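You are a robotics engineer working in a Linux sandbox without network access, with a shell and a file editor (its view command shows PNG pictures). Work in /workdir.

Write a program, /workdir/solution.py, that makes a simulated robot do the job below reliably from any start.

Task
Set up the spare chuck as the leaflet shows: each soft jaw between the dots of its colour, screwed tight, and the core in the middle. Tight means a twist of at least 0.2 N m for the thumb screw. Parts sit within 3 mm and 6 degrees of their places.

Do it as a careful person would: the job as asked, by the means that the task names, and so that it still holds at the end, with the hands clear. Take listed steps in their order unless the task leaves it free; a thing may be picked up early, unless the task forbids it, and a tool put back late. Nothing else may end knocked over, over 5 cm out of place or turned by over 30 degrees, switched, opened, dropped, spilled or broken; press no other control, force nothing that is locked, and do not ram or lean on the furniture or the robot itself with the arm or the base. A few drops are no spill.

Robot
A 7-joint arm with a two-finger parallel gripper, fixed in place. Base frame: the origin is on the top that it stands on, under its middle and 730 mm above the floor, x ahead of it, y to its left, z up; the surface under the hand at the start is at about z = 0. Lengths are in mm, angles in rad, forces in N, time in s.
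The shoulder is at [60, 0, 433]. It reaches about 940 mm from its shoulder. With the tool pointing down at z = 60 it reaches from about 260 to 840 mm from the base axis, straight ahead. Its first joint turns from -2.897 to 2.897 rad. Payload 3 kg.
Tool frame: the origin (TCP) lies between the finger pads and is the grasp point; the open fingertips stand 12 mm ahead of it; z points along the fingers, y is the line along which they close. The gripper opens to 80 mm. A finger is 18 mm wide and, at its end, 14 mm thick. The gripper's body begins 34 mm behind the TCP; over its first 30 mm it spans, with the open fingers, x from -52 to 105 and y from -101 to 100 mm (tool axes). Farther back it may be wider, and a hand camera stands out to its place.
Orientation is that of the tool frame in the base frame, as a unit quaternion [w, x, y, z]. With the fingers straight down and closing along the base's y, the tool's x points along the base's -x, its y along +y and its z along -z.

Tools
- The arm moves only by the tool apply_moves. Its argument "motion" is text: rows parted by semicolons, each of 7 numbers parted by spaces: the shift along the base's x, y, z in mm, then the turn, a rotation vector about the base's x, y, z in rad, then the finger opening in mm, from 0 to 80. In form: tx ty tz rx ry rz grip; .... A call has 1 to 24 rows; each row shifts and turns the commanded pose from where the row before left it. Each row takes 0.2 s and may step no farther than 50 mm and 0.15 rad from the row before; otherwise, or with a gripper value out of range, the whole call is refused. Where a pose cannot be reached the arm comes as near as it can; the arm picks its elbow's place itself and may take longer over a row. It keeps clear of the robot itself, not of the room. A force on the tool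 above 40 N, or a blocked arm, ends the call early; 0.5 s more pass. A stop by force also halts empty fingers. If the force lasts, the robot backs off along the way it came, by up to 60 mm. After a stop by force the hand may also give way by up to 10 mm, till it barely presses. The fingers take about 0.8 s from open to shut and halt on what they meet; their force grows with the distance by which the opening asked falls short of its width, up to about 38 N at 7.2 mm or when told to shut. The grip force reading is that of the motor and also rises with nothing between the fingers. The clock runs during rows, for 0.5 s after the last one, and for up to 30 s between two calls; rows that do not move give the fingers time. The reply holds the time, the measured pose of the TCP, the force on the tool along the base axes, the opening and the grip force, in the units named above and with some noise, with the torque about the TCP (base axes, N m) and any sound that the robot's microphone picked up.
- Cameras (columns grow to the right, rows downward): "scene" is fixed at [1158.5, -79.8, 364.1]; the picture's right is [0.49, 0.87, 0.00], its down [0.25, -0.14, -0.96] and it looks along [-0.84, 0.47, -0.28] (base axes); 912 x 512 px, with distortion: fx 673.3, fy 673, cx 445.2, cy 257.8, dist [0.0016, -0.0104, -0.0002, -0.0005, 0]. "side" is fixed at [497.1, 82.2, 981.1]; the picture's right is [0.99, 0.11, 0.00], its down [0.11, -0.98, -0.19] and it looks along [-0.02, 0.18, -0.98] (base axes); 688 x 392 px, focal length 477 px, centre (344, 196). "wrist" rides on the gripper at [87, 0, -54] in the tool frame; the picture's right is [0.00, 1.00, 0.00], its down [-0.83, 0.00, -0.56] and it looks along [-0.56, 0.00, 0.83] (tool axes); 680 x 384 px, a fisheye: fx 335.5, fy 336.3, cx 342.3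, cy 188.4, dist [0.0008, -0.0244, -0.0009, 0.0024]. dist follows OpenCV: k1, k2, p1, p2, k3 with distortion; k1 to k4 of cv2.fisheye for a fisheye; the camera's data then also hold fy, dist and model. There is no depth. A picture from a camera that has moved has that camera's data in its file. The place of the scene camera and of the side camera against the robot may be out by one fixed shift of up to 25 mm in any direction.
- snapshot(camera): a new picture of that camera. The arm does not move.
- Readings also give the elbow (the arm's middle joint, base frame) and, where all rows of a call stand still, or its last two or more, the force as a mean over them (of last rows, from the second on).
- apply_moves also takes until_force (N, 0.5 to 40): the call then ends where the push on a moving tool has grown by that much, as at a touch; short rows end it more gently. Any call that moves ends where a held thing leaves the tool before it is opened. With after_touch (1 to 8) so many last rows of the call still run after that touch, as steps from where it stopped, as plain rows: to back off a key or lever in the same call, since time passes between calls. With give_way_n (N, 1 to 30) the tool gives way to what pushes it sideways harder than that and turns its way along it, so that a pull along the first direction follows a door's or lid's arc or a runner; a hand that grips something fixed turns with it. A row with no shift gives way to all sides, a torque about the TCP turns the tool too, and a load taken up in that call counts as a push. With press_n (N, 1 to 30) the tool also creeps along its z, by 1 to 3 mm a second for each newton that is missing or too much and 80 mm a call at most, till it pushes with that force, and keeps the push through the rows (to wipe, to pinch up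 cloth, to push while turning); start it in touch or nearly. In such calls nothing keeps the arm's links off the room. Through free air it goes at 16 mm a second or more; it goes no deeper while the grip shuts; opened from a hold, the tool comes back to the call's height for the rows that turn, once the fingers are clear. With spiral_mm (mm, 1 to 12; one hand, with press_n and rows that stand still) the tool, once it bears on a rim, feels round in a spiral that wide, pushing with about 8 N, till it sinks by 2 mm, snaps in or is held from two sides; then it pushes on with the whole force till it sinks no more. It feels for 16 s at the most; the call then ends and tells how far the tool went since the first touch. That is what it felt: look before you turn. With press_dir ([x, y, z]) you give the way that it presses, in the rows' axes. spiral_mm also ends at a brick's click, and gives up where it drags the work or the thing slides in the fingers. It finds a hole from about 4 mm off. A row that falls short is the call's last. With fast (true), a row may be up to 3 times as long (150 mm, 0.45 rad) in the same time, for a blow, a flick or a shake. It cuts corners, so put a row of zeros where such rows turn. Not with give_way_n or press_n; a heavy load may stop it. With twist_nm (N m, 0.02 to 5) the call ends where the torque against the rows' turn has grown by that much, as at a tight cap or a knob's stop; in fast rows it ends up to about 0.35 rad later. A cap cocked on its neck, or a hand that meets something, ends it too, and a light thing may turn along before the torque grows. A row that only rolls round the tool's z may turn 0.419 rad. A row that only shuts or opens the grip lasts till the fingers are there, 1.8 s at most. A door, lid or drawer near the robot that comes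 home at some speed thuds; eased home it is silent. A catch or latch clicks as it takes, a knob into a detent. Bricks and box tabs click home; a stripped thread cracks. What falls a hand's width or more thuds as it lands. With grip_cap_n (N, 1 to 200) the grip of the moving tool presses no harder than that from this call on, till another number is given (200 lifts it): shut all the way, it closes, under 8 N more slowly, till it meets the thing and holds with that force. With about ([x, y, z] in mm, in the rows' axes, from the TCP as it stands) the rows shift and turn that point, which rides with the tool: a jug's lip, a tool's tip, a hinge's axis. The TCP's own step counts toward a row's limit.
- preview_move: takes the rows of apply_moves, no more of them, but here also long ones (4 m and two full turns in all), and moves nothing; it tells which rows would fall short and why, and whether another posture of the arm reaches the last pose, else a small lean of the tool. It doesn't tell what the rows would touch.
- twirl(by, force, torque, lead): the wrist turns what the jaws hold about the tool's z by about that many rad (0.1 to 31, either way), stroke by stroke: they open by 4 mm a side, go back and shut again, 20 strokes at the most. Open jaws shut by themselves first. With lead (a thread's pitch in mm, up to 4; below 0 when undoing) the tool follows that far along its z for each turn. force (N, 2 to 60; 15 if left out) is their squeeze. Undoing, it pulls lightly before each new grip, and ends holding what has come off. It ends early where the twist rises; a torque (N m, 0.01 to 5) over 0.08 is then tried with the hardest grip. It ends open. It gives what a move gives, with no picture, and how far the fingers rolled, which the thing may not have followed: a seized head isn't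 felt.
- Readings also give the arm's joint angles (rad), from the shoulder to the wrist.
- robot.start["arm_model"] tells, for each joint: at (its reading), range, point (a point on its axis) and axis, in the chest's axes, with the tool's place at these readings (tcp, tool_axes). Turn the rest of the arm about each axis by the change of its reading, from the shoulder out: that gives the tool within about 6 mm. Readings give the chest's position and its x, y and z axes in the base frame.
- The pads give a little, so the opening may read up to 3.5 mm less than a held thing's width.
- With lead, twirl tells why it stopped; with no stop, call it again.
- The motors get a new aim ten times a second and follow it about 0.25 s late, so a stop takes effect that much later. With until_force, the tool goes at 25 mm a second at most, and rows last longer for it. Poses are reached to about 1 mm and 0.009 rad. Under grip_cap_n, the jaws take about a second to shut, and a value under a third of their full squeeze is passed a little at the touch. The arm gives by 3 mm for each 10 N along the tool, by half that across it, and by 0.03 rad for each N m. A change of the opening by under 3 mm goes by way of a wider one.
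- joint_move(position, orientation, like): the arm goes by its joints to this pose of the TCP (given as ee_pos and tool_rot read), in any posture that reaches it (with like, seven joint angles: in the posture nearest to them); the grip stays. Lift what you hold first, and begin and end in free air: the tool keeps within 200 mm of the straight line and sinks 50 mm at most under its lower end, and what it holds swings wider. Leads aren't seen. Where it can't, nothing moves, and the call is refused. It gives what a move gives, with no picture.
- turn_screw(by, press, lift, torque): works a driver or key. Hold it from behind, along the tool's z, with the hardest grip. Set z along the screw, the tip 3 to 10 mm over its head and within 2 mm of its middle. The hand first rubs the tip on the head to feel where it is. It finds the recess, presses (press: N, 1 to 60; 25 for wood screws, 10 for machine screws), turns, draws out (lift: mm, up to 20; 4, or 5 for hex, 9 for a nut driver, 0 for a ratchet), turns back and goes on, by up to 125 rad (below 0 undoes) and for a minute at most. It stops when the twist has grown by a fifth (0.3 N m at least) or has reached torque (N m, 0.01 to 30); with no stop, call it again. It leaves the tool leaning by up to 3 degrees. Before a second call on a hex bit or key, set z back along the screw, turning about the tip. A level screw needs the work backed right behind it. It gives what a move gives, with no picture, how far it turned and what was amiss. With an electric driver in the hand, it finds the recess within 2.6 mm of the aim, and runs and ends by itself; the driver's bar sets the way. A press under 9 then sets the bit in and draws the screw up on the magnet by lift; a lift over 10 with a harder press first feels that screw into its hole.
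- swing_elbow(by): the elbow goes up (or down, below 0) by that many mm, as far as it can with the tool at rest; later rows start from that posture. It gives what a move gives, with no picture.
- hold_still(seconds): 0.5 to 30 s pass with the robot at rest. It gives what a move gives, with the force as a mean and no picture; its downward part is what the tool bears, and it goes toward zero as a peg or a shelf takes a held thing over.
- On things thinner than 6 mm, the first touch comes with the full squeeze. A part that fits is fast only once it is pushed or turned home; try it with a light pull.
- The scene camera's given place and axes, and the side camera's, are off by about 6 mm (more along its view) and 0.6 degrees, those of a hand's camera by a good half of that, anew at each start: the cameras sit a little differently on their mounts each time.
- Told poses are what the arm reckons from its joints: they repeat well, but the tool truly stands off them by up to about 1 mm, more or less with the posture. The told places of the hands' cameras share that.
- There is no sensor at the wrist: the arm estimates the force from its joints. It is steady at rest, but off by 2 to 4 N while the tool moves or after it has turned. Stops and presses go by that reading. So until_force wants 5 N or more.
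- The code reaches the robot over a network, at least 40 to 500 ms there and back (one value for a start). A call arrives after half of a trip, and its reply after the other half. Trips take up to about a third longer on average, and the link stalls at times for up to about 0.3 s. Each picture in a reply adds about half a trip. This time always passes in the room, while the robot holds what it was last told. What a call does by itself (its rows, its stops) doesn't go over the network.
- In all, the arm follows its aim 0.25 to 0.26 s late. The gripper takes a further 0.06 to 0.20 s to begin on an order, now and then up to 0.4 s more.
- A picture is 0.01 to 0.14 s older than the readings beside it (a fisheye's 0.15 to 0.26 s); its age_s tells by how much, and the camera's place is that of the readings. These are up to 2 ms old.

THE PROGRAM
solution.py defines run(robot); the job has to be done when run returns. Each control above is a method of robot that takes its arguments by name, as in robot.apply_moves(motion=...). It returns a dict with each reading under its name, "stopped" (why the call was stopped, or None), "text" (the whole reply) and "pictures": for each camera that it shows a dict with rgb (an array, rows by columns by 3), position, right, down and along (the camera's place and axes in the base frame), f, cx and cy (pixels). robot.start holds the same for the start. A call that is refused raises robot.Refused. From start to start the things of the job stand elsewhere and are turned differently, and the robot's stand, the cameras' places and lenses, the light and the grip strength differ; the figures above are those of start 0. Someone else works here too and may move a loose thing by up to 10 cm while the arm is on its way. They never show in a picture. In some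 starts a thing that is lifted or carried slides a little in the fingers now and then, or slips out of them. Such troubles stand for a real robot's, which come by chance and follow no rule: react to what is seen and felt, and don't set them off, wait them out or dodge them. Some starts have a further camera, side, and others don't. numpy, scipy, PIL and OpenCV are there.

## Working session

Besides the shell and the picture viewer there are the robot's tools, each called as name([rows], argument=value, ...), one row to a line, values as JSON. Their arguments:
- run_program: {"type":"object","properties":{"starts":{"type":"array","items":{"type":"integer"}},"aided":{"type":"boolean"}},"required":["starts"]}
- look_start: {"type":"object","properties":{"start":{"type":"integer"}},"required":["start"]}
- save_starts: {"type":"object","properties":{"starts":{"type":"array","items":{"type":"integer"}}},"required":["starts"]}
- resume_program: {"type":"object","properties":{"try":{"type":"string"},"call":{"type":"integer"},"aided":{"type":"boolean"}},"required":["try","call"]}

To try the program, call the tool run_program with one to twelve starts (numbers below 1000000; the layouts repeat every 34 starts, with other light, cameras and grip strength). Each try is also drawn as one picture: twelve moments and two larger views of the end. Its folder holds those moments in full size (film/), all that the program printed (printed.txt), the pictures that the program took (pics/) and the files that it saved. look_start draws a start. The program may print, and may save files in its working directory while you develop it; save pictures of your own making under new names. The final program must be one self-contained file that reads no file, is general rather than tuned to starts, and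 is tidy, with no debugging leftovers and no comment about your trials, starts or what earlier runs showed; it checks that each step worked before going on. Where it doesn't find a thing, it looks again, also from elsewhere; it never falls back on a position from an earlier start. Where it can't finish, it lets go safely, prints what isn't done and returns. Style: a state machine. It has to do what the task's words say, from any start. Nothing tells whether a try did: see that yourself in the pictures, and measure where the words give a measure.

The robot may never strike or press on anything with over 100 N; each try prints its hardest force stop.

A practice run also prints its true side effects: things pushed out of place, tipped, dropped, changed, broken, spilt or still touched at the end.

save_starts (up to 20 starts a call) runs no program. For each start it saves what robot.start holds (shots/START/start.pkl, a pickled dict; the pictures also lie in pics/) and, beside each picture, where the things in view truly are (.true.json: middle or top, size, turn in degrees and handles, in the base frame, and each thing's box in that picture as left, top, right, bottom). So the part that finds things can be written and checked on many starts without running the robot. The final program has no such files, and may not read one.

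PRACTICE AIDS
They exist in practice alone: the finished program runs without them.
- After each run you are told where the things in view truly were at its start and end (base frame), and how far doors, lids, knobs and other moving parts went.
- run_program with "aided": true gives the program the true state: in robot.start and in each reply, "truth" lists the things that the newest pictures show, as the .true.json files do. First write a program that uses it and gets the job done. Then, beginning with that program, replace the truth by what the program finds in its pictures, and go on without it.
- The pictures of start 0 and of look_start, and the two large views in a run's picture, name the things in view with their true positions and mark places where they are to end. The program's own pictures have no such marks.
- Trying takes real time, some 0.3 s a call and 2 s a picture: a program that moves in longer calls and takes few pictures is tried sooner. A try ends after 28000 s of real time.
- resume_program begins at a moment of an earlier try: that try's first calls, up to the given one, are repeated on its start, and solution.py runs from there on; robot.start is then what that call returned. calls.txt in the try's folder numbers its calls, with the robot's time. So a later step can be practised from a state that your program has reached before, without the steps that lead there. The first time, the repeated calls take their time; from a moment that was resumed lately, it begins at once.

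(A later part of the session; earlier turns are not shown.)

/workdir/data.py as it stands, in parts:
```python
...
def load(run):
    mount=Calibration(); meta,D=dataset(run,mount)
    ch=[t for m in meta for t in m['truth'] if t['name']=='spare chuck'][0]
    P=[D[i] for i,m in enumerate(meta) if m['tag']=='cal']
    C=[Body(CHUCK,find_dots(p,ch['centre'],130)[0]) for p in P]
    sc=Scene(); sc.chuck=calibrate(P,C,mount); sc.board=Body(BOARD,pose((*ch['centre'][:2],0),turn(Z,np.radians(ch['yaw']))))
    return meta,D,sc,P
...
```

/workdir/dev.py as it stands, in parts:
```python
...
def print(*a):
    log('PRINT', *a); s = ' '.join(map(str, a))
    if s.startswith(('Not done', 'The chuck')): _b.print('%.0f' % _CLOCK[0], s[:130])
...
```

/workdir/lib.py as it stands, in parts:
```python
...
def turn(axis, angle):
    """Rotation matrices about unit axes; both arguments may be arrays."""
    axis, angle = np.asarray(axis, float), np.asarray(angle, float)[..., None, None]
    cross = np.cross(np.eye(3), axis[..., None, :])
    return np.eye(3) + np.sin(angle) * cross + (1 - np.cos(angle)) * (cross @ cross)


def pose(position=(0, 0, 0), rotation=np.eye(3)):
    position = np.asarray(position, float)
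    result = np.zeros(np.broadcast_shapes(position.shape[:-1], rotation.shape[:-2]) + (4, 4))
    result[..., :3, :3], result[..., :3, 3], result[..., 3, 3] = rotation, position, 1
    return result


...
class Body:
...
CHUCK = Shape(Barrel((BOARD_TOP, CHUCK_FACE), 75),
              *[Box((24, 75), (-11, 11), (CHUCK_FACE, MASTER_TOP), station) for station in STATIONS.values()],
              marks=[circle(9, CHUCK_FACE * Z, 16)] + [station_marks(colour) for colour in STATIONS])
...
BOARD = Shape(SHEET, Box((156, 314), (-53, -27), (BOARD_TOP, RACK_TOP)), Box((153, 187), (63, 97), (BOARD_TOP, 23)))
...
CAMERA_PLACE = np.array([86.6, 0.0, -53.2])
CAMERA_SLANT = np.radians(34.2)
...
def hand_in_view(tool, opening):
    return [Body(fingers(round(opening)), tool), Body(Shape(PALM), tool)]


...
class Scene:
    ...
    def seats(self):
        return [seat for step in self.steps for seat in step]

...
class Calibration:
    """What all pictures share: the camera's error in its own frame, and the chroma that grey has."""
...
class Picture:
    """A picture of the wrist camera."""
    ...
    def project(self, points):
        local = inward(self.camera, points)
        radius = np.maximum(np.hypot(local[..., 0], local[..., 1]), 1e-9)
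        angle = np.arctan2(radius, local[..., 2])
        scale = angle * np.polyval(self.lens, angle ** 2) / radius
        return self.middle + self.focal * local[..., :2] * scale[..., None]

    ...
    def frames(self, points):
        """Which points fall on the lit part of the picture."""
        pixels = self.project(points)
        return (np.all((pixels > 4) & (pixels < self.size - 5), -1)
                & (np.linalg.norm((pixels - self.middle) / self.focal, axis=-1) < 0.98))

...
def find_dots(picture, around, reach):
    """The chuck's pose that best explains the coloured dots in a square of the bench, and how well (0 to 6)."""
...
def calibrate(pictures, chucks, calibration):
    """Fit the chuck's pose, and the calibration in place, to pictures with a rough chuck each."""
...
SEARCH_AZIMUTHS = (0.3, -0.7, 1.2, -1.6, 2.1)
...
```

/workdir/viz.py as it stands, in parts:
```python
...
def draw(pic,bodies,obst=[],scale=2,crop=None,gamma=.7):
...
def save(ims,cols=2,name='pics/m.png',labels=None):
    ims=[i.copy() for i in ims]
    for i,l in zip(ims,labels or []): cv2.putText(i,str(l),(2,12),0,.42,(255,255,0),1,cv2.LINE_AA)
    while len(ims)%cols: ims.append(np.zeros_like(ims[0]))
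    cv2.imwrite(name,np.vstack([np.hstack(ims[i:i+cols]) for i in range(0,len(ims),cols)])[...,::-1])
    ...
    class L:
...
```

```bash
cd /workdir; cat src/b_kit.py src/g_motion.py; cat rp.py viz.py; ls runs/027_start206 runs/027_start206/film
```

```text
# ---------------------------------------------------------------------------------------------
# The kit. The chuck's and the board's frames lie on the table under the chuck's axis, with y
# towards the leaflet; a part's frame lies in its middle, with z up as it is fitted.
# ---------------------------------------------------------------------------------------------

BOARD_TOP, RACK_TOP, CHUCK_FACE, MASTER_TOP, JAW_TOP = 8.0, 42.0, 48.0, 62.0, 86.0
STATIONS = {colour: pose(rotation=turn(Z, np.radians(angle)))
            for colour, angle in (("red", 90), ("yellow", 210), ("blue", 330))}
DOT_RADIUS = 6.25
DOTS = {colour: outward(station, np.array([[57.4, -23.3, 48.2], [57.4, 23.3, 48.2]]))
        for colour, station in STATIONS.items()}


def station_marks(colour):
    points, tangents = joined([square(13, (37, 0, MASTER_TOP), 4), circle(4.2, (61, 0, MASTER_TOP), 8)])
    station = STATIONS[colour]
    return joined([(outward(station, points), tangents @ station[:3, :3].T)]
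                  + [circle(DOT_RADIUS, dot, 20) for dot in DOTS[colour]])


CHUCK = Shape(Barrel((BOARD_TOP, CHUCK_FACE), 75),
              *[Box((24, 75), (-11, 11), (CHUCK_FACE, MASTER_TOP), station) for station in STATIONS.values()],
              marks=[circle(9, CHUCK_FACE * Z, 16)] + [station_marks(colour) for colour in STATIONS])
SHEET = Box((-420, 420), (-130, 190), (0, BOARD_TOP))
BOARD = Shape(SHEET, Box((156, 314), (-53, -27), (BOARD_TOP, RACK_TOP)), Box((153, 187), (63, 97), (BOARD_TOP, 23)))
LEAFLET_AND_WALL = Shape(Box((-235, 235), (0, 200), (-20, 305), pose((0, 203, 0), turn(X, np.radians(-28)))),
                         Box((-1500, 1500), (400, 600), (0, 1500)))
TABLE = Shape(Box((-2000, 2000), (-2000, 2000), (-200, 0)))
STAND = Shape(Box((-200, 147.5), (-130, 215), (70, 100)), Barrel((0, 70), 150, at=(-10, 30)),
              Barrel((100, 300), 85, at=(60, 0)), Barrel((100, 1200), 30, at=(-160, 175)))

ROUND = [turn(Z, angle) for angle in np.arange(24) * np.pi / 12]
SQUARE = [turn(Z, angle) @ turn(X, flip) for angle in np.arange(4) * np.pi / 2 for flip in (0, np.pi)]
ON_SIDE, ON_END, INVERTED = turn(X, np.pi / 2), turn(Y, np.pi / 2), turn(X, np.pi)


@dataclass(eq=False)
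class Kind:
    name: str
    colour: str
    shape: Shape
    symmetries: list        # turns that leave the part the same
    rests: list             # the ways it can stand or lie
    showy: tuple            # where its colour shows best
    holds: list             # where the pads may take it, the best place first
    tail: tuple             # where they take it when it stands on its head
    entry: float            # how far it sinks from the rim of its seat
    finger_floor: float     # the fingertips stay above this height on the part, so that it can go right in
    closings: tuple = (Y,)  # the lines along which the fingers may close, but for the symmetries
    leans: tuple = (0,)     # from which it comes to stand upright when it is let go
    thread: float = 0.0     # how far it is screwed down after it has been put in

    @property
    def is_round(self):
        return self.symmetries is ROUND


STOP = Kind("depth stop", "yellow", Shape(Barrel((-20, -18), 6.3, 8), Barrel((-18, -4), 8), Barrel((-4, 20), 12.25)),
            ROUND, [np.eye(3), ON_SIDE, INVERTED],
            showy=(0, 0, 8), holds=[(0, 0, 10)], tail=(0, 0, -16), entry=16, finger_floor=12.5, leans=(0, 0.12))
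TENON = Kind("tenon block", "steel", Shape(Box((-5.75, 5.75), (-5.75, 5.75), (-10.7, 10.7))),
             SQUARE, [np.eye(3), ON_SIDE],
             showy=(0, 0, 8), holds=[(0, 0, 4)], tail=(0, 0, -4), entry=10, finger_floor=1.5, leans=(0, 0.15, 0.3))
JAW_HOLE = np.array([[12.0, 0, 12]])
JAW_SHAPE = Shape(Box((-26.7, 26.7), (-12.9, 12.9), (-11.75, 11.75)),
                  marks=[circle(4.5, (12, 0, 12), 16), circle(4.5, (12, 0, -12), 16), square(14, (-12, 0, -12), 5)])
JAWS = {colour: Kind(f"{colour} soft jaw", colour, JAW_SHAPE, [np.eye(3)], [np.eye(3), ON_SIDE, ON_END],
                     showy=(0, 0, 0), holds=[(-2, 0, 3), (-16, 0, 3), (14, 0, 3)], tail=(0, 0, -4), entry=12,
                     finger_floor=-9, closings=(Y, -Y, X, -X), leans=(0, 0.15, 0.3)) for colour in STATIONS}
SCREW = Kind("thumb screw", "black", Shape(Barrel((-24, -21.5), 2.4, 3.1), Barrel((-21.5, 9), 3.85),
                                           Barrel((9, 12), 7.5), Barrel((12, 24), 12.25)),
             ROUND, [np.eye(3), turn(X, np.radians(76)), INVERTED],
             showy=(0, 0, 18), holds=[(0, 0, 18)], tail=(0, 0, -17), entry=26, finger_floor=13, leans=(), thread=7)
CORE = Kind("core", "copper", Shape(Barrel((-26.5, -23.5), 18.5, 21.25), Barrel((-23.5, 3.3), 21.25),
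                                    Barrel((3.3, 23), 14.3, 12.3), Barrel((23, 26.5), 12.3, 9.5)),
            ROUND, [np.eye(3), ON_SIDE, INVERTED],
            showy=(0, 0, 3), holds=[(0, 0, -2)], tail=(0, 0, -16), entry=14, finger_floor=-10, leans=(0, 0.15))
KINDS = [STOP, TENON, *JAWS.values(), SCREW, CORE]


@dataclass(eq=False)
class Part(Body):
    kind: Kind

    @property
    def lies(self):
        return abs(self.pose[2, 2]) < 0.5

    @property
    def showy_point(self):
        return outward(self.pose, np.array([self.kind.showy]))[0]

    def skin(self, spacing=5):
        return outward(self.pose, self.shape.surface(spacing))


@dataclass(eq=False)
class Seat:
    """One step of the leaflet: a kind of part and its place in the chuck's frame."""
    name: str
    kind: Kind
    place: np.ndarray
    filled: bool = False


def leaflet_steps():
    """The seats, step by step; within a step their order is free."""
    def at(colour, radius, height):
        return STATIONS[colour] @ pose((radius, 0, height))

    return [[Seat("depth stop", STOP, pose((0, 0, 52)))],
            [Seat(f"tenon block at {colour}", TENON, at(colour, 37, 63)) for colour in STATIONS],
            [Seat(f"{colour} soft jaw", JAWS[colour], at(colour, 49, 74)) for colour in STATIONS],
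            [Seat(f"thumb screw at {colour}", SCREW, at(colour, 61, 77)) for colour in STATIONS],
            [Seat("core", CORE, pose((0, 0, 98.5)))]]


# ---------------------------------------------------------------------------------------------
# Moving
# ---------------------------------------------------------------------------------------------

class Setback(Exception):
    """A step did not go as planned; the job takes stock and tries again."""


class Arm:
    """The robot's controls and its last readings."""

    def __init__(self, robot):
        self.robot, self.kinematics = robot, Kinematics(robot.start)
        self.opening = 80.0     # the opening asked for; 0 while gripping
        self.note(robot.start)

    def note(self, reply):
        self.tool = pose(reply["ee_pos"], Rotation.from_quat(np.roll(reply["tool_rot"], -1)).as_matrix())
        self.angles, self.width = np.array(reply["joint angles"]), reply["width"]
        self.force, self.torque = np.array(reply["force"]), np.array(reply["torque"])
        self.stopped = reply["stopped"] or ""
        return reply

    def call(self, control, **arguments):
        try:
            return self.note(getattr(self.robot, control)(**arguments))
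        except self.robot.Refused as refusal:
            raise Setback(f"{control} was refused: {refusal}") from refusal

    @property
    def position(self):
        return self.tool[:3, 3]

    def rows(self, step, count, **options):
        row = " ".join(f"{value:.5f}" for value in (*step, self.opening))
        return self.call("apply_moves", motion=";".join([row] * count), **options)

    def slide(self, goal, pace=40.0, **options):
        """Go straight to a pose near by, pace mm to a row."""
        step = np.r_[goal[:3, 3] - self.position, turn_between(self.tool, goal)]
        count = int(max(np.linalg.norm(step[:3]) / pace, np.linalg.norm(step[3:]) / 0.12)) + 1
        return self.rows(step / min(count, 24), min(count, 24), **options)

    def settle(self, goal):
        """Go to a pose near by and take out what the arm falls short by."""
        for _ in range(3):
            self.slide(goal, pace=20)
            if self.stopped or np.linalg.norm(goal[:3, 3] - self.position) < 0.6:
                return

    def set_opening(self, opening, **options):
        self.opening = float(np.clip(opening, 0, 80))
        return self.rows(np.zeros(6), 1, **options)

    def swing(self, angles, halvings=3):
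        """Go to a posture by the joints. A leg that strays from the straight line, or is refused, is halved."""
        tools = self.kinematics.forward(np.linspace(self.angles, angles, 5))[0]
        places = tools[:, :3, 3]
        bulge = np.linalg.norm(places - np.linspace(places[0], places[-1], 5), axis=1).max()
        direct = bulge < 150 and min(places[0, 2], places[-1, 2]) - places[:, 2].min() < 35
        if not (direct and self.jumps(tools[-1], angles)):
            if halvings and np.abs(angles - self.angles).max() > 0.2:
                for posture in ((self.angles + angles) / 2, angles):
                    self.swing(posture, halvings - 1)
            else:
                self.slide(tools[-1])
        if self.stopped:
            raise Setback(f"a move was stopped: {self.stopped}")

    def jumps(self, tool, angles):
        """Ask for one move by the joints; whether it was accepted."""
        orientation = np.roll(Rotation.from_matrix(tool[:3, :3]).as_quat(), 1).tolist()
        try:
            self.call("joint_move", position=tool[:3, 3].tolist(), orientation=orientation, like=angles.tolist())
        except Setback:
            return False
        return True


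class Planner:
    """Chooses postures and routes that keep clear of the scene."""

    def __init__(self, arm, scene):
        self.arm, self.scene, self.kinematics = arm, scene, arm.kinematics

    def clearance(self, tools, angles, points, without=None):
        """Room around the arm's links and around points that ride with the tool."""
        return np.minimum(self.scene.clearance(outward(tools, points), without),
                          self.scene.clearance(self.kinematics.links(angles), without, LINK_RADIUS))

    def effort(self, start, goal):
        return np.abs(goal - start).max(-1)

    def route(self, goal, points):
        """Postures that lead to a goal, as low as the things on the bench allow."""
        ends = np.array([self.arm.angles, goal])
        tools = self.kinematics.forward(ends)[0]
        routes = [[]]
        for height in (125, 160, 210, 280, 380):
            rise = np.maximum(height - tools[:, 2, 3], 0)
            raised, reached = self.kinematics.solve(shifted(tools, np.outer(rise, Z)), ends)
            if reached.all():
                routes += [list(raised[rise > 0])]
        upright = np.array([[np.arctan2(y, x), -0.1, 0, 2.2, 0, 0.9, roll]
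                            for (x, y, _), roll in zip(tools[:, :3, 3] - self.kinematics.shoulder, ends[:, 6])])
        routes += [route[:1] + list(upright) + route[1:] for route in routes if len(route) != 1]
        for route in routes:
            if self.is_clear([ends[0]] + route + [goal], points):
                return route + [goal]
        raise Setback("no clear route")

    def has_route(self, goal, points):
        try:
            return bool(self.route(goal, points))
        except Setback:
            return False

    def is_clear(self, postures, points):
        """Whether a route has room; next to its ends it may have as little as they have."""
        angles = np.concatenate([np.linspace(start, end, int(self.effort(start, end) / 0.05) + 2)
                                 for start, end in zip(postures, postures[1:])])
        tools = self.kinematics.forward(angles)[0]
        rooms = self.clearance(tools, angles, points), outward(tools, points)[..., 2].min(1) - TALLEST_LOOSE
        way = np.r_[0, np.cumsum(np.linalg.norm(np.diff(tools[:, :3, 3], axis=0), axis=1))]
        needs = [np.minimum(room[0] + 0.15 * way, room[-1] + 0.15 * (way[-1] - way)) for room in rooms]
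        return all(np.all(room >= np.minimum(need, 22) - 2) for room, need in zip(rooms, needs))

    def viewpoints(self, target, distance, points, slant=0.0, heading=None, avoid=(), without=None):
        """Postures from which the camera faces a target, the best first.

        Slant is the view's angle from straight down. Places near the eyes to avoid come last.
        """
        headings, slants = grid(np.arange(24) * np.pi / 12, np.radians([0, 12, 23, 34, 45, 56])).T
        rotations = tool_rotation(headings, CAMERA_SLANT - slants)
        eyes = target - distance * rotations @ (-np.sin(CAMERA_SLANT), 0, np.cos(CAMERA_SLANT))
        tools = pose(eyes - rotations @ CAMERA_PLACE, rotations)
        angles, usable = self.kinematics.solve(tools)
        usable &= (self.kinematics.slack(angles) > 0.15) & self.scene.in_sight(target, eyes, without)
        cost = 0.3 * self.effort(self.arm.angles, angles) + 2 * np.abs(slants - slant)
        if heading is not None:
            cost += 1 - np.cos(headings - heading)
        for eye in avoid:
            cost += 4 * np.exp(-(np.linalg.norm(eyes - eye, axis=1) / (0.5 * distance)) ** 2)
        for index in np.flatnonzero(usable)[np.argsort(cost[usable])]:
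            if self.clearance(tools[[index]], angles[[index]], points)[0] > 20:
                yield angles[index]


"""replay helpers for dev runs"""
from viz import *
import os,json
NAMES={k.name:k for k in KINDS}
TRUTH={'depth stop':STOP,'tenon block':TENON,'thumb screw':SCREW,'round mould core':CORE,**{k.name:k for k in JAWS.values()}}
class Run:
    def __init__(s,run):
        s.run=run if '/' in run else sorted(glob.glob(f'runs/{run}'))[-1]
        s.meta=pickle.load(open(f'{s.run}/meta.pkl','rb'))
        f=sorted(glob.glob(f'{s.run}/pics/*_wrist.png'),key=lambda f:int(f.split('/')[-1].split('_')[0])); s.files=f[len(f)-len(s.meta):]
    def pic(s,i):
        m=s.meta[i]; c=Calibration(s.meta[-1]['mount'],s.meta[-1]['grey'])
        return Picture(dict(m['cam'],rgb=np.array(Image.open(s.files[i]).convert('RGB'))),c,hand_in_view(m['tool'],m['width']))
    def scene(s,i):
        m=s.meta[i]; sc=Scene(); sc.chuck=Body(CHUCK,m['chuck']); sc.board=Body(BOARD,m['board'])
        for q,f in zip(sc.seats,m['filled']): q.filled=f
        sc.loose=[Part(NAMES[n].shape,p,NAMES[n]) for n,p in m['loose']]; return sc
    def job(s,i):
        st=pickle.load(open('shots/0/start.pkl','rb')); st['stopped']=None
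        class R: start=st
        j=Job(R()); m=s.meta[i]; j.scene=s.scene(i); j.planner=TransferPlanner(j.arm,j.scene); j.arm.tool=m['tool']; j.arm.width=m['width']
        j.arm.angles=j.arm.kinematics.solve(m['tool'][None])[0][0]
        if m['held']: k=NAMES[m['held'][0]]; j.held=Part(k.shape,m['held'][1],k)
        return j
from lib import *
import pickle
np.set_printoptions(precision=2,suppress=True,linewidth=200)
def draw(pic,bodies,obst=[],scale=2,crop=None,gamma=.7):
    im=(255*np.clip(pic.rgb/max(np.percentile(pic.rgb,99),60),0,1)**gamma).astype(np.uint8)
    im=cv2.resize(im,None,fx=scale,fy=scale,interpolation=cv2.INTER_CUBIC)
    for b in bodies:
        px=View(pic,[o for o in obst if o is not b]).outline(b).pixels
        for p in px: cv2.circle(im,tuple(int(v) for v in np.round(((p+.5)*scale-.5)*8)),8,(0,255,0),-1,cv2.LINE_AA,3)
    if crop is not None:
        c,h=crop; c=np.round((c+.5)*scale).astype(int); h=int(h*scale)
        im=cv2.copyMakeBorder(im,h,h,h,h,cv2.BORDER_CONSTANT); c=np.clip(c,0,[im.shape[1]-2*h,im.shape[0]-2*h]); im=im[c[1]:c[1]+2*h,c[0]:c[0]+2*h]
    return np.ascontiguousarray(im)
def save(ims,cols=2,name='pics/m.png',labels=None):
    ims=[i.copy() for i in ims]
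    for i,l in zip(ims,labels or []): cv2.putText(i,str(l),(2,12),0,.42,(255,255,0),1,cv2.LINE_AA)
    while len(ims)%cols: ims.append(np.zeros_like(ims[0]))
    cv2.imwrite(name,np.vstack([np.hstack(ims[i:i+cols]) for i in range(0,len(ims),cols)])[...,::-1])
import glob
from PIL import Image
def dataset(run,mount):
    meta=pickle.load(open(f'{run}/meta.pkl','rb')); files=[f for f in sorted(glob.glob(f'{run}/pics/*_wrist.png'),key=lambda f:int(f.split('/')[-1].split('_')[0]))][1:]
    assert len(files)==len(meta),(len(files),len(meta))
    class L:
        def __len__(s): return len(meta)
        def __getitem__(s,i):
            m=meta[i]; p=Picture(dict(m['cam'],rgb=np.array(Image.open(files[i]).convert('RGB'))),mount,hand_in_view(m['tool'],m['width'])); p.meta=m; return p
    return meta,L()
def yaw(f): return np.degrees(np.arctan2(f[1,0],f[0,0]))
runs/027_start206:
calls.txt
film
film.png
pics
printed.txt
solution.py

runs/027_start206/film:
00_0s.png
01_38s.png
02_69s.png
03_103s.png
04_150s.png
05_188s.png
06_262s.png
07_330s.png
08_587s.png
09_919s.png
10_1019s.png
11_1131s.png
```

View /workdir/runs/027_start206/film.png

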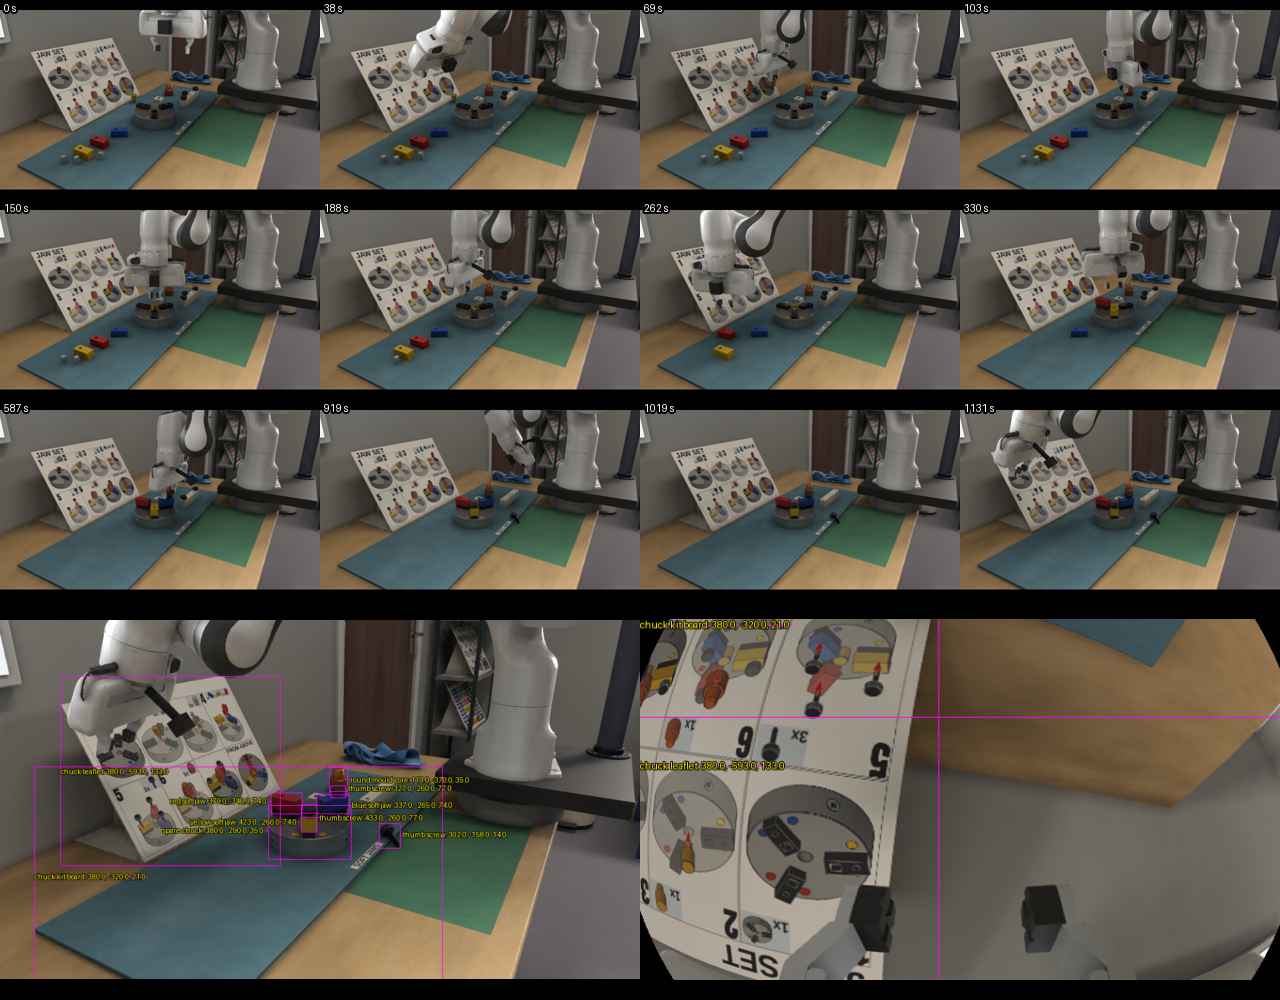

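```bash
cd /workdir; tail -230 runs/027_start206/calls.txt | cut -c1-150 | head -50; cat dev.py | head -80
```

```text
359 631.5 s snapshot
360 632.6 s apply_moves
361 633.4 s apply_moves
362 634.1 s apply_moves
363 635.7 s apply_moves
364 699.1 s twirl
365 699.9 s apply_moves
366 701.0 s apply_moves
367 702.0 s apply_moves
368 704.2 s joint_move
369 705.2 s hold_still
370 705.3 s snapshot
371 706.6 s apply_moves
372 708.0 s apply_moves
373 771.4 s twirl
374 772.2 s apply_moves
375 773.5 s apply_moves
376 774.4 s apply_moves
377 776.6 s joint_move
378 777.7 s hold_still
379 777.7 s snapshot
380 779.0 s apply_moves
381 779.8 s apply_moves
382 780.5 s apply_moves
383 782.1 s apply_moves
384 783.2 s apply_moves
385 788.6 s apply_moves
386 824.5 s twirl
387 825.2 s apply_moves
388 826.5 s apply_moves
389 827.5 s apply_moves
390 829.8 s joint_move
391 830.8 s hold_still
392 830.9 s snapshot
393 833.4 s apply_moves
394 836.3 s joint_move
395 837.4 s hold_still
396 837.4 s snapshot
397 838.6 s apply_moves
398 839.3 s apply_moves
399 840.1 s apply_moves
400 842.0 s apply_moves
401 843.0 s apply_moves
402 845.2 s apply_moves
403 847.8 s apply_moves
404 848.8 s apply_moves
405 849.9 s apply_moves
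406 851.7 s joint_move
407 852.8 s hold_still
408 852.8 s snapshot


# ---- development logging (never part of the final file)
import pickle, time as _time, builtins as _b
np.set_printoptions(precision=2, suppress=True, linewidth=220)
_LOG = open('log.txt', 'w'); _META = []; _CLOCK = [0.0]
def log(*a): _b.print('%.0f' % _CLOCK[0], *a, file=_LOG, flush=True)
def print(*a):
    log('PRINT', *a); s = ' '.join(map(str, a))
    if s.startswith(('Not done', 'The chuck')): _b.print('%.0f' % _CLOCK[0], s[:130])
_call = Arm.call
def _logged(self, control, **k):
    o = _call(self, control, **k); _CLOCK[0] = o['time']
    if control != 'hold_still':
        log('   ', control, {a: b for a, b in k.items() if a not in ('motion', 'position', 'orientation', 'like')} or '', self.position, 'F', self.force, 'Tz', self.torque[2], 'w', self.width, self.angles if control in ('joint_move', 'twirl') else '', o.get('heard') or '', (self.stopped or '')[:110])
    return o
Arm.call = _logged
def _snap(self):
    self.arm.call('hold_still', seconds=0.5)
    o = self.arm.robot.snapshot(camera='wrist'); d = o['pictures']['wrist']
    _META.append(dict(tag=self._state, tool=self.arm.tool, width=self.arm.width, truth=o.get('truth'), cam={k: v for k, v in d.items() if k != 'rgb'},
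        mount=self.calibration.mount, grey=self.calibration.grey, chuck=self.scene.chuck and self.scene.chuck.pose, board=self.scene.board and self.scene.board.pose,
        filled=[s.filled for s in self.scene.seats], loose=[(p.kind.name, p.pose) for p in self.scene.loose], time=_CLOCK[0],
        held=self.held and (self.held.kind.name, self.held.pose), part=self.transfer and (self.transfer.part.kind.name, self.transfer.part.pose),
        seat=self.transfer and self.transfer.goal.seat and self.transfer.goal.seat.name))
    pickle.dump(_META, open('meta.pkl', 'wb')); log('    snap', len(_META) - 1)
    for t in o.get('truth') or []:
        if 'size' in t and self.held is not None and np.linalg.norm(np.array(t['centre']) - self.arm.position) < 45:
            log('    TRUE in hand', t['name'], inward(self.arm.tool, np.array(t['centre'])), 'tilt', t['tilt'])
    return Picture(d, self.calibration, hand_in_view(self.arm.tool, self.arm.width))
Job.snap = _snap
def _wrap(name, after=None):
    f = getattr(Job, name)
    def g(self, *a, **k):
        if after is None: self._state = name; log('STATE', name)
        before = (self.held and self.held.pose, self.scene.chuck); t0 = _time.process_time()
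        r = f(self, *a, **k)
        if after: after(self, r, before, *a)
        elif name == 'choose' and r is State.APPROACH:
            t = self.transfer; log('  plan', t.part.kind.name, t.part.position, 'up %.2f' % t.part.pose[2, 2], 'pitch %.0f' % np.degrees(np.arcsin(t.grasp.tool[2, 0])), 'place %.0f' % np.degrees(tilt_of(t.goal.pose @ np.linalg.inv(t.grasp.held))), t.goal.seat and t.goal.seat.name, 'rise', t.goal.rise, 'open %.0f' % t.grasp.opening, '$%.1f' % t.price, 'cpu %.1f' % (_time.process_time() - t0))
        return r
    setattr(Job, name, g)
for _s in State:
    if _s is not State.DONE: _wrap(_s.name.lower())
_wrap('see_in_hand', lambda j, r, b, *a: log('  in hand', b[0][:3, 3], '->', j.held.position, 'turn', np.degrees(turn_between(b[0], j.held.pose))))
_wrap('see_chuck', lambda j, r, b, *a: a[0] and log('  chuck', j.scene.chuck.position, 'moved', j.scene.chuck.position - b[1].position, np.degrees(turn_between(b[1].pose, j.scene.chuck.pose))[2].round(2), 'met %.2f' % share_met(j.scene.chuck, j.views(a[0], j.scene.chuck))))
_wrap('see_seated', lambda j, r, b, *a: log('  seated', a[0].name, a[2:], r and ('q%.2f s%.0f' % (r.quality, r.support), inward(j.scene.fitted(a[0]).pose, r.part.position))))
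_wrap('note', lambda j, r, b, *a: a[0] and log('  note', '; '.join('%s %s up%.1f q%.2f' % (s.part.kind.name[:5], s.part.position.round(), s.part.pose[2, 2], s.quality) for s in a[0])))
```

```bash
cd /workdir; cat src/e_pictures.py; cat runs/027_start206/pics/408_wrist.json; ls runs/027_start206/pics | grep png | awk -F_ '$1>395' | tr '\n' ' '
```

```text
# ---------------------------------------------------------------------------------------------
# Pictures
# ---------------------------------------------------------------------------------------------

def sample(image, pixels):
    """Bilinear values of an image at pixels (column, row) of any shape."""
    flat = pixels.reshape(-1, 2).astype(np.float32)
    rows = np.resize(flat, (len(flat) // 256 + 1, 256, 2))
    values = cv2.remap(image, rows, None, cv2.INTER_LINEAR, borderMode=cv2.BORDER_REPLICATE)
    return values.reshape((-1,) + image.shape[2:])[:len(flat)].reshape(pixels.shape[:-1] + image.shape[2:])


# Colours as stretches between two points of (log red / green, log blue / green), with grey at zero.
PALETTE = {"red": ((0.65, -0.03), (1.25, -0.12)), "blue": ((-0.2, 0.44), (-0.55, 0.7)),
           "yellow": ((0.1, -0.6), (0.22, -1.35)), "copper": ((0.34, -0.33), (0.6, -0.56)),
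           "grey": ((0.02, -0.02), (-0.06, 0.02)), "board": ((-0.24, 0.07), (-0.29, 0.1)),
           "mat": ((-0.35, -0.19), (-0.41, -0.21)), "wood": ((0.16, -0.25), (0.2, -0.34))}


def chroma(tone):
    return tone[..., [0, 2]] - tone[..., [1]]


def ramp(value, start, end):
    return np.clip((value - start) / (end - start), 0, 1)


@dataclass
class Calibration:
    """What all pictures share: the camera's error in its own frame, and the chroma that grey has."""
    mount: np.ndarray = field(default_factory=pose)
    grey: np.ndarray = field(default_factory=lambda: np.zeros(2, np.float32))
    done: bool = False


@dataclass
class Outline:
    """A body's visible edge points and their tangents in its own frame; their pixels and normals in a picture."""
    points: np.ndarray
    tangents: np.ndarray
    pixels: np.ndarray
    normals: np.ndarray


class Picture:
    """A picture of the wrist camera."""

    def __init__(self, data, calibration, hand):
        axes = Rotation.from_matrix(np.c_[data["right"], data["down"], data["along"]]).as_matrix()
        self.told, self.calibration, self.hand = pose(data["position"], axes), calibration, hand
        self.focal, self.middle = np.array([data["f"], data["fy"]]), np.array([data["cx"], data["cy"]])
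        self.lens = np.r_[np.asarray(data["dist"])[::-1], 1]
        self.rgb = data["rgb"].astype(np.float32)
        self.size = np.array(self.rgb.shape[1::-1])
        smooth, level = (cv2.GaussianBlur(self.rgb, (0, 0), blur) + 12 for blur in (0.9, 5))
        self.tone = np.log(smooth)
        dx, dy = (cv2.Sobel(smooth, -1, *order, scale=1 / 8) / level for order in ((1, 0), (0, 1)))
        self.tensor = np.dstack([(dx * dx).mean(2), (dx * dy).mean(2), (dy * dy).mean(2)])

    @cached_property
    def colours(self):
        """For each colour of the parts, how likely each pixel is to have it."""
        tint = cv2.GaussianBlur(chroma(self.tone), (0, 0), 0.8) - self.calibration.grey
        gaps = []
        for start, end in np.float32(list(PALETTE.values())):
            share = np.clip((tint - start) @ (end - start) / np.sum((end - start) ** 2), 0, 1)
            gaps.append(np.sum((tint - start - share[..., None] * (end - start)) ** 2, -1))
        odds = np.exp((np.min(gaps, 0) - gaps) / 0.012)
        colours = dict(zip(PALETTE, odds / odds.sum(0)))
        light = self.tone.mean(2)
        around = cv2.medianBlur(np.uint8(40 * light[::4, ::4]), 31)
        light = light - cv2.resize(around.astype(np.float32) / 40, tuple(self.size))
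        colours["steel"] = colours["grey"] * ramp(light, -0.55, -0.15)
        colours["black"] = colours["grey"] * ramp(light, 0.25, -0.15)
        return colours

    @property
    def camera(self):
        return self.told @ self.calibration.mount

    @property
    def eye(self):
        return self.camera[:3, 3]

    def project(self, points):
        local = inward(self.camera, points)
        radius = np.maximum(np.hypot(local[..., 0], local[..., 1]), 1e-9)
        angle = np.arctan2(radius, local[..., 2])
        scale = angle * np.polyval(self.lens, angle ** 2) / radius
        return self.middle + self.focal * local[..., :2] * scale[..., None]

    def trace(self, points, tangents):
        """The pixels of points on edges, and the edges' normals there."""
        pixels, ahead = self.project(np.stack([points, points + 0.1 * tangents]))
        return pixels, unit(ahead - pixels)[:, ::-1] * (1, -1)

    def frames(self, points):
        """Which points fall on the lit part of the picture."""
        pixels = self.project(points)
        return (np.all((pixels > 4) & (pixels < self.size - 5), -1)
                & (np.linalg.norm((pixels - self.middle) / self.focal, axis=-1) < 0.98))

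    def scale_at(self, point):
        """mm to a pixel."""
        return np.linalg.norm(point - self.eye) / self.focal[0]

    def contrast(self, pixels, normals):
        """By how much the picture changes more across an edge than along it."""
        xx, xy, yy = np.moveaxis(sample(self.tensor, pixels), -1, 0)
        across = xx * normals[..., 0] ** 2 + 2 * xy * normals[..., 0] * normals[..., 1] + yy * normals[..., 1] ** 2
        return np.sqrt(np.maximum(across, 0)) - np.sqrt(np.maximum(xx + yy - across, 0))

    def edginess(self, pixels, normals, plain=0.03):
        """The same from 0 to 1; an edge of the contrast plain gets three quarters."""
        return np.tanh(np.maximum(self.contrast(pixels, normals), 0) / plain)


class View:
    """A picture, with the bodies that may stand between the camera and the things round a point."""

    def __init__(self, picture, obstacles=(), point=None, of_hand=False):
        self.picture, self.blockers, self.of_hand = picture, picture.hand + list(obstacles), of_hand
        if point is not None:
            cloud = point + grid(*[np.linspace(-32, 32, 7)] * 2, (-20, 20))
            self.blockers = [body for body in self.blockers if body.hides(picture.eye, cloud).any()]

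    def shows(self, points):
        shown = self.picture.frames(points)
        for body in self.blockers:
            shown = shown & ~body.hides(self.picture.eye, points)
        return shown

    def outline(self, body):
        picture = self.picture
        points, tangents = body.shape.edges(inward(body.pose, picture.eye), 4 * picture.scale_at(body.position))
        shown = self.shows(outward(body.pose, points))
        if body.shape is TENON.shape and self.of_hand:      # its chamfers make its width a poor guide to its distance
            shown &= np.abs(tangents @ body.pose[:3, :3].T @ picture.camera[:3, 0]) > 0.7
        elif body.shape is TENON.shape:                     # its sides mirror what it stands on
            shown &= points @ np.round(body.pose[2, :3]) > 5.3
        points, tangents = points[shown], tangents[shown]
        return Outline(points, tangents, *picture.trace(outward(body.pose, points), tangents @ body.pose[:3, :3].T))


@dataclass
class Matches:
    """Edge points of a body, and where a picture shows each of them."""
    picture: Picture
    points: np.ndarray
    pixels: np.ndarray
    normals: np.ndarray
    weights: np.ndarray

    def misses(self, frame):
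        return ((self.picture.project(outward(frame, self.points)) - self.pixels) * self.normals).sum(1)


def match_edges(view, body, reach):
    """Look across each edge of a body, up to reach pixels far, for the edge in the picture."""
    picture, outline = view.picture, view.outline(body)
    points, pixels, normals = outline.points, outline.pixels, outline.normals
    steps = np.arange(-reach, reach + 0.1, 0.5)
    contrast = picture.contrast(pixels[:, None] + steps[:, None] * normals[:, None], normals[:, None])
    before, middle, after = contrast[:, :-2], contrast[:, 1:-1], contrast[:, 2:]
    merit = np.where((middle >= before) & (middle > after), middle, 0) * np.exp(-(steps[1:-1] / reach) ** 2)
    rows, best = np.arange(len(points)), merit.argmax(1)
    before, middle, after = before[rows, best], middle[rows, best], after[rows, best]
    offset = steps[best + 1] + 0.25 * np.clip((after - before) / np.maximum(2 * middle - before - after, 1e-9), -1, 1)
    weights = np.clip(merit[rows, best] / 0.05 - 0.15, 0, 1)
    return Matches(picture, points, pixels + offset[:, None] * normals, normals, weights)


def close_in(matches, frame_for, unknown, tolerance):
    """Robust Gauss-Newton steps on unknowns that are expected to lie within about 1 of zero."""
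    def misses(trial):
        frame = frame_for(trial)
        return np.concatenate([match.misses(frame) for match in matches])

    trust = np.concatenate([match.weights * min(1, 25 / (match.weights.sum() + 1)) for match in matches])
    basis = np.eye(len(unknown))
    for _ in range(3):
        miss = misses(unknown)
        slopes = np.array([misses(unknown + 1e-3 * step) - miss for step in basis]) * 1e3
        weighted = slopes * trust / (1 + (miss / tolerance) ** 2)
        unknown = unknown - np.linalg.solve(weighted @ slopes.T + basis, weighted @ miss + unknown)
    return unknown


def fit_edges(body, views, freedom, reaches=(4, 2.5, 2)):
    """Move a body till its edges lie on those in the pictures.

    The rows of freedom are the ways it may move (shift and turn), each as long as it is likely to.
    """
    start, unknown = body.pose, np.zeros(len(freedom))

    def frame_for(trial):
        return nudged(start, trial @ freedom)

    for reach in reaches:
        matches = [match_edges(view, body, reach) for view in views]
        unknown = close_in(matches, frame_for, unknown, 0.35 * reach)
        body = replace(body, pose=frame_for(unknown))
    return body


def share_met(body, views):
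    """The share of a body's visible edge points that lie on an edge in the pictures."""
    matches = [match_edges(view, body, 2.5) for view in views]
    met = np.concatenate([(match.weights > 0.15) & (np.abs(match.misses(body.pose)) < 1) for match in matches])
    return met.sum() / (len(met) + 5)


def on_the_level(shift, twist):
    return np.diag([shift, shift, 0, 0, 0, twist])[[0, 1, 5]]


# ---------------------------------------------------------------------------------------------
# Finding the chuck and calibrating the camera on it
# ---------------------------------------------------------------------------------------------

DOT_TINTS = {"red": (1, -0.5, -0.5), "yellow": (0.4, 0.4, -0.8), "blue": (-0.6, -0.4, 1)}


def find_dots(picture, around, reach):
    """The chuck's pose that best explains the coloured dots in a square of the bench, and how well (0 to 6)."""
    cell = 2.0 if reach > 200 else 1.0
    steps = np.arange(-reach, reach, cell)
    plane = (grid(steps, steps, [0]) + (*around[:2], CHUCK_FACE)).reshape(len(steps), len(steps), 3)
    tone, framed = sample(picture.tone, picture.project(plane)), picture.frames(plane)
    spot = cv2.GaussianBlur(tone, (0, 0), 2.5 / cell)
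    ring = np.round(circle(11 / cell, (0, 0, 0), 8)[0][:, :2]).astype(int)
    maps, places = {}, []
    for colour, tint in DOT_TINTS.items():
        shade = spot @ np.float32(tint)
        surround = np.sort([np.roll(shade, step, (0, 1)) for step in ring], axis=0)[-2]
        maps[colour] = np.clip(shade - surround, 0, None) * framed
        peaks = np.where(maps[colour] == cv2.dilate(maps[colour], np.ones((7, 7))), maps[colour], 0)
        for peak in plane.reshape(-1, 3)[np.argsort(-peaks.ravel())[:25]]:
            turns = turn(Z, np.arange(120) * np.pi / 60)
            places += [pose((peak - turns @ dot) * (1, 1, 0), turns) for dot in DOTS[colour]]
    places = np.concatenate(places)
    score = sum(np.tanh(sample(maps[colour], (outward(places, dots) - plane[0, 0])[..., 1::-1] / cell) / 0.25).sum(1)
                for colour, dots in DOTS.items())
    return places[score.argmax()], score.max()


def calibrate(pictures, chucks, calibration):
    """Fit the chuck's pose, and the calibration in place, to pictures with a rough chuck each."""
    views = [View(picture) for picture in pictures]
    chucks = [fit_edges(chuck, [view], on_the_level(5, 0.05)) for view, chuck in zip(views, chucks)]
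    start, unknown = chucks[0].pose, np.zeros(9)

    def frame_for(trial):
        calibration.mount = nudged(pose(), trial[3:] * np.repeat([3, 0.004], 3))
        return nudged(start, trial[:3] @ on_the_level(20, 0.1))

    for reach, tolerance in ((4, 20), (4, 2), (3, 1), (2, 0.7), (2, 0.7)):
        matches = [match_edges(view, chuck, reach) for view, chuck in zip(views, chucks)]
        unknown = close_in(matches, frame_for, unknown, tolerance)
        chucks = [Body(CHUCK, frame_for(unknown))] * len(pictures)
    face = outward(chucks[0].pose, circle(16, CHUCK_FACE * Z, 12)[0])
    tones = np.concatenate([sample(picture.tone, picture.project(face)) for picture in pictures])
    calibration.grey = np.median(chroma(tones[tones.max(1) <= np.percentile(tones.max(1), 70)]), 0)
    return chucks[0]


398_wrist.png 402_wrist.png 414_wrist.png 424_wrist.png 438_wrist.png 442_wrist.png 454_wrist.png 457_wrist.png 460_wrist.png 463_wrist.png 467_wrist.png 470_wrist.png 474_wrist.png 478_wrist.png 481_wrist.png 484_wrist.png 487_wrist.png 490_wrist.png 493_wrist.png 496_wrist.png 500_wrist.png 503_wrist.png 506_wrist.png 509_wrist.png 512_wrist.png 515_wrist.png 520_wrist.png 523_wrist.png 526_wrist.png 529_wrist.png 532_wrist.png 536_wrist.png 540_wrist.png 543_wrist.png 546_wrist.png 549_wrist.png 552_wrist.png 555_wrist.png 558_wrist.png 561_wrist.png 564_wrist.png 567_wrist.png 573_wrist.png 576_wrist.png 579_wrist.png 582_wrist.png 585_wrist.png 592_wrist.png 595_wrist.png 598_wrist.png 602_wrist.png 605_wrist.png 608_wrist.png 611_wrist.png 614_wrist.png 617_wrist.png 620_wrist.png 623_wrist.png 626_wrist.png 630_wrist.png 633_wrist.png 636_wrist.png cat: runs/027_start206/pics/408_wrist.json: No such file or directory
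```

```bash
cd /workdir; export OMP_NUM_THREADS=1 OPENBLAS_NUM_THREADS=1; ls runs/027_start206/pics | head -20 | tr '\n' ' '; cat runs/027_start206/pics/454_wrist.json; echo; grep -n "CAMERA_PLACE\|CAMERA_SLANT\|def hand_in_view" -A3 src/c_arm.py | head -50; sed -n '440,470p' runs/027_start206/calls.txt | tr '\n' ';'
```

```text
000_scene.json 000_scene.png 000_side.json 000_side.png 000_wrist.json 000_wrist.png 003_wrist.json 003_wrist.png 007_wrist.json 007_wrist.png 010_wrist.json 010_wrist.png 014_wrist.json 014_wrist.png 017_wrist.json 017_wrist.png 021_wrist.json 021_wrist.png 024_wrist.json 024_wrist.png {"position": [378.7, -289.5, 359.4], "right": [-0.5004, 0.8658, -0.0017], "down": [0.8658, 0.5004, -0.0005], "along": [0.0005, -0.0017, -1.0], "f": 335.5, "cx": 342.3, "cy": 188.4, "fy": 336.3, "dist": [0.0008, -0.0244, -0.0009, 0.0024], "model": "fisheye", "age_s": 0.241}
5:CAMERA_PLACE = np.array([86.6, 0.0, -53.2])
6:CAMERA_SLANT = np.radians(34.2)
7-PAD_CORNERS = np.array([[-9, 0, 12], [9, 0, 12], [9, 0, -8], [-9, 0, -8]], float)
8-LINK_RADIUS = 62
9-PALM = Box((-32, 32), (-102, 102), (-105, -34))
--
26:def hand_in_view(tool, opening):
27-    return [Body(fingers(round(opening)), tool), Body(Shape(PALM), tool)]
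28-
29-
440 897.3 s snapshot;441 902.8 s joint_move;442 903.9 s hold_still;443 903.9 s snapshot;444 908.5 s joint_move;445 909.5 s hold_still;446 909.6 s snapshot;447 912.5 s joint_move;448 913.5 s hold_still;449 913.6 s snapshot;450 918.7 s joint_move;451 919.7 s hold_still;452 919.8 s snapshot;453 923.1 s joint_move;454 924.2 s hold_still;455 924.2 s snapshot;456 926.6 s joint_move;457 927.7 s hold_still;458 927.7 s snapshot;459 929.1 s joint_move;460 930.1 s hold_still;461 930.2 s snapshot;462 934.7 s joint_move;463 935.7 s hold_still;464 935.8 s snapshot;465 937.8 s joint_move;466 938.8 s hold_still;467 938.9 s snapshot;468 940.5 s joint_move;469 942.6 s joint_move;470 943.8 s joint_move;
```

```bash
cd /workdir; export OMP_NUM_THREADS=1 OPENBLAS_NUM_THREADS=1
cat > cr.py <<'E'
"""replay helpers for clean runs"""
from rp import *
class Clean:
    def __init__(s,run):
        s.run=sorted(glob.glob(f'runs/{run}'))[-1]
        s.ids=sorted(int(os.path.basename(f).split('_')[0]) for f in glob.glob(f'{s.run}/pics/*_wrist.png'))[1:]
        s.cal=Calibration(); pics=[];chucks=[]
        p=s.pic(s.ids[0]); 
        for k,az in enumerate(SEARCH_AZIMUTHS):
            f,sc=find_dots(s.pic(s.ids[k]),turn(Z,az)@(450,0,0),600)
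            if sc>4: break
        for i in s.ids[k+1:k+6]:
            p=s.pic(i); g,sc=find_dots(p,f[:3,3],130)
            if sc>3.5: pics.append(p); chucks.append(Body(CHUCK,g))
        s.chuck=calibrate(pics,chucks,s.cal)
    def pic(s,i,width=40):
        d=json.load(open(f'{s.run}/pics/{i:03d}_wrist.json')); d['rgb']=np.array(Image.open(f'{s.run}/pics/{i:03d}_wrist.png').convert('RGB'))
        cam=np.c_[d['right'],d['down'],d['along']]
        R=cam@np.c_[(0,1,0),(-np.cos(CAMERA_SLANT),0,-np.sin(CAMERA_SLANT)),(-np.sin(CAMERA_SLANT),0,np.cos(CAMERA_SLANT))].T
        tool=pose(np.array(d['position'])-R@CAMERA_PLACE,R)
        return Picture(d,s.cal,hand_in_view(tool,width))
    def scene(s,filled=0):
        sc=Scene(); sc.chuck=s.chuck; sc.board=Body(BOARD,s.chuck.pose)
        for q in sc.seats[:filled]: q.filled=True
        return sc
E
cat > t44.py <<'E'
from cr import *
r=Clean('027_start206'); print(r.chuck.position)
P=np.array([302,-158,14.]); ims=[];L=[]
for i in r.ids:
    if i<430: continue
    p=r.pic(i)
    if p.frames(P) and np.linalg.norm(p.eye-P)<380:
        ims.append(draw(p,[],scale=3,crop=(p.project(P),36))); L.append('%d d%.0f'%(i,np.linalg.norm(p.eye-P)))
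save(ims[:24],6,labels=L); print(L)
E
timeout 300 python3 t44.py
```

```text
[ 379.39 -289.95    0.  ]
['438 d272', '442 d234', '454 d378', '460 d307', '463 d273', '467 d218', '470 d236', '474 d154', '478 d250', '481 d195', '484 d191', '487 d344', '490 d197', '493 d194', '496 d313', '500 d333', '503 d360', '509 d379', '529 d289', '532 d243', '546 d274', '552 d359', '555 d350', '579 d352', '582 d364', '602 d316', '605 d333', '608 d374', '614 d287', '617 d341', '626 d319', '633 d370']
```

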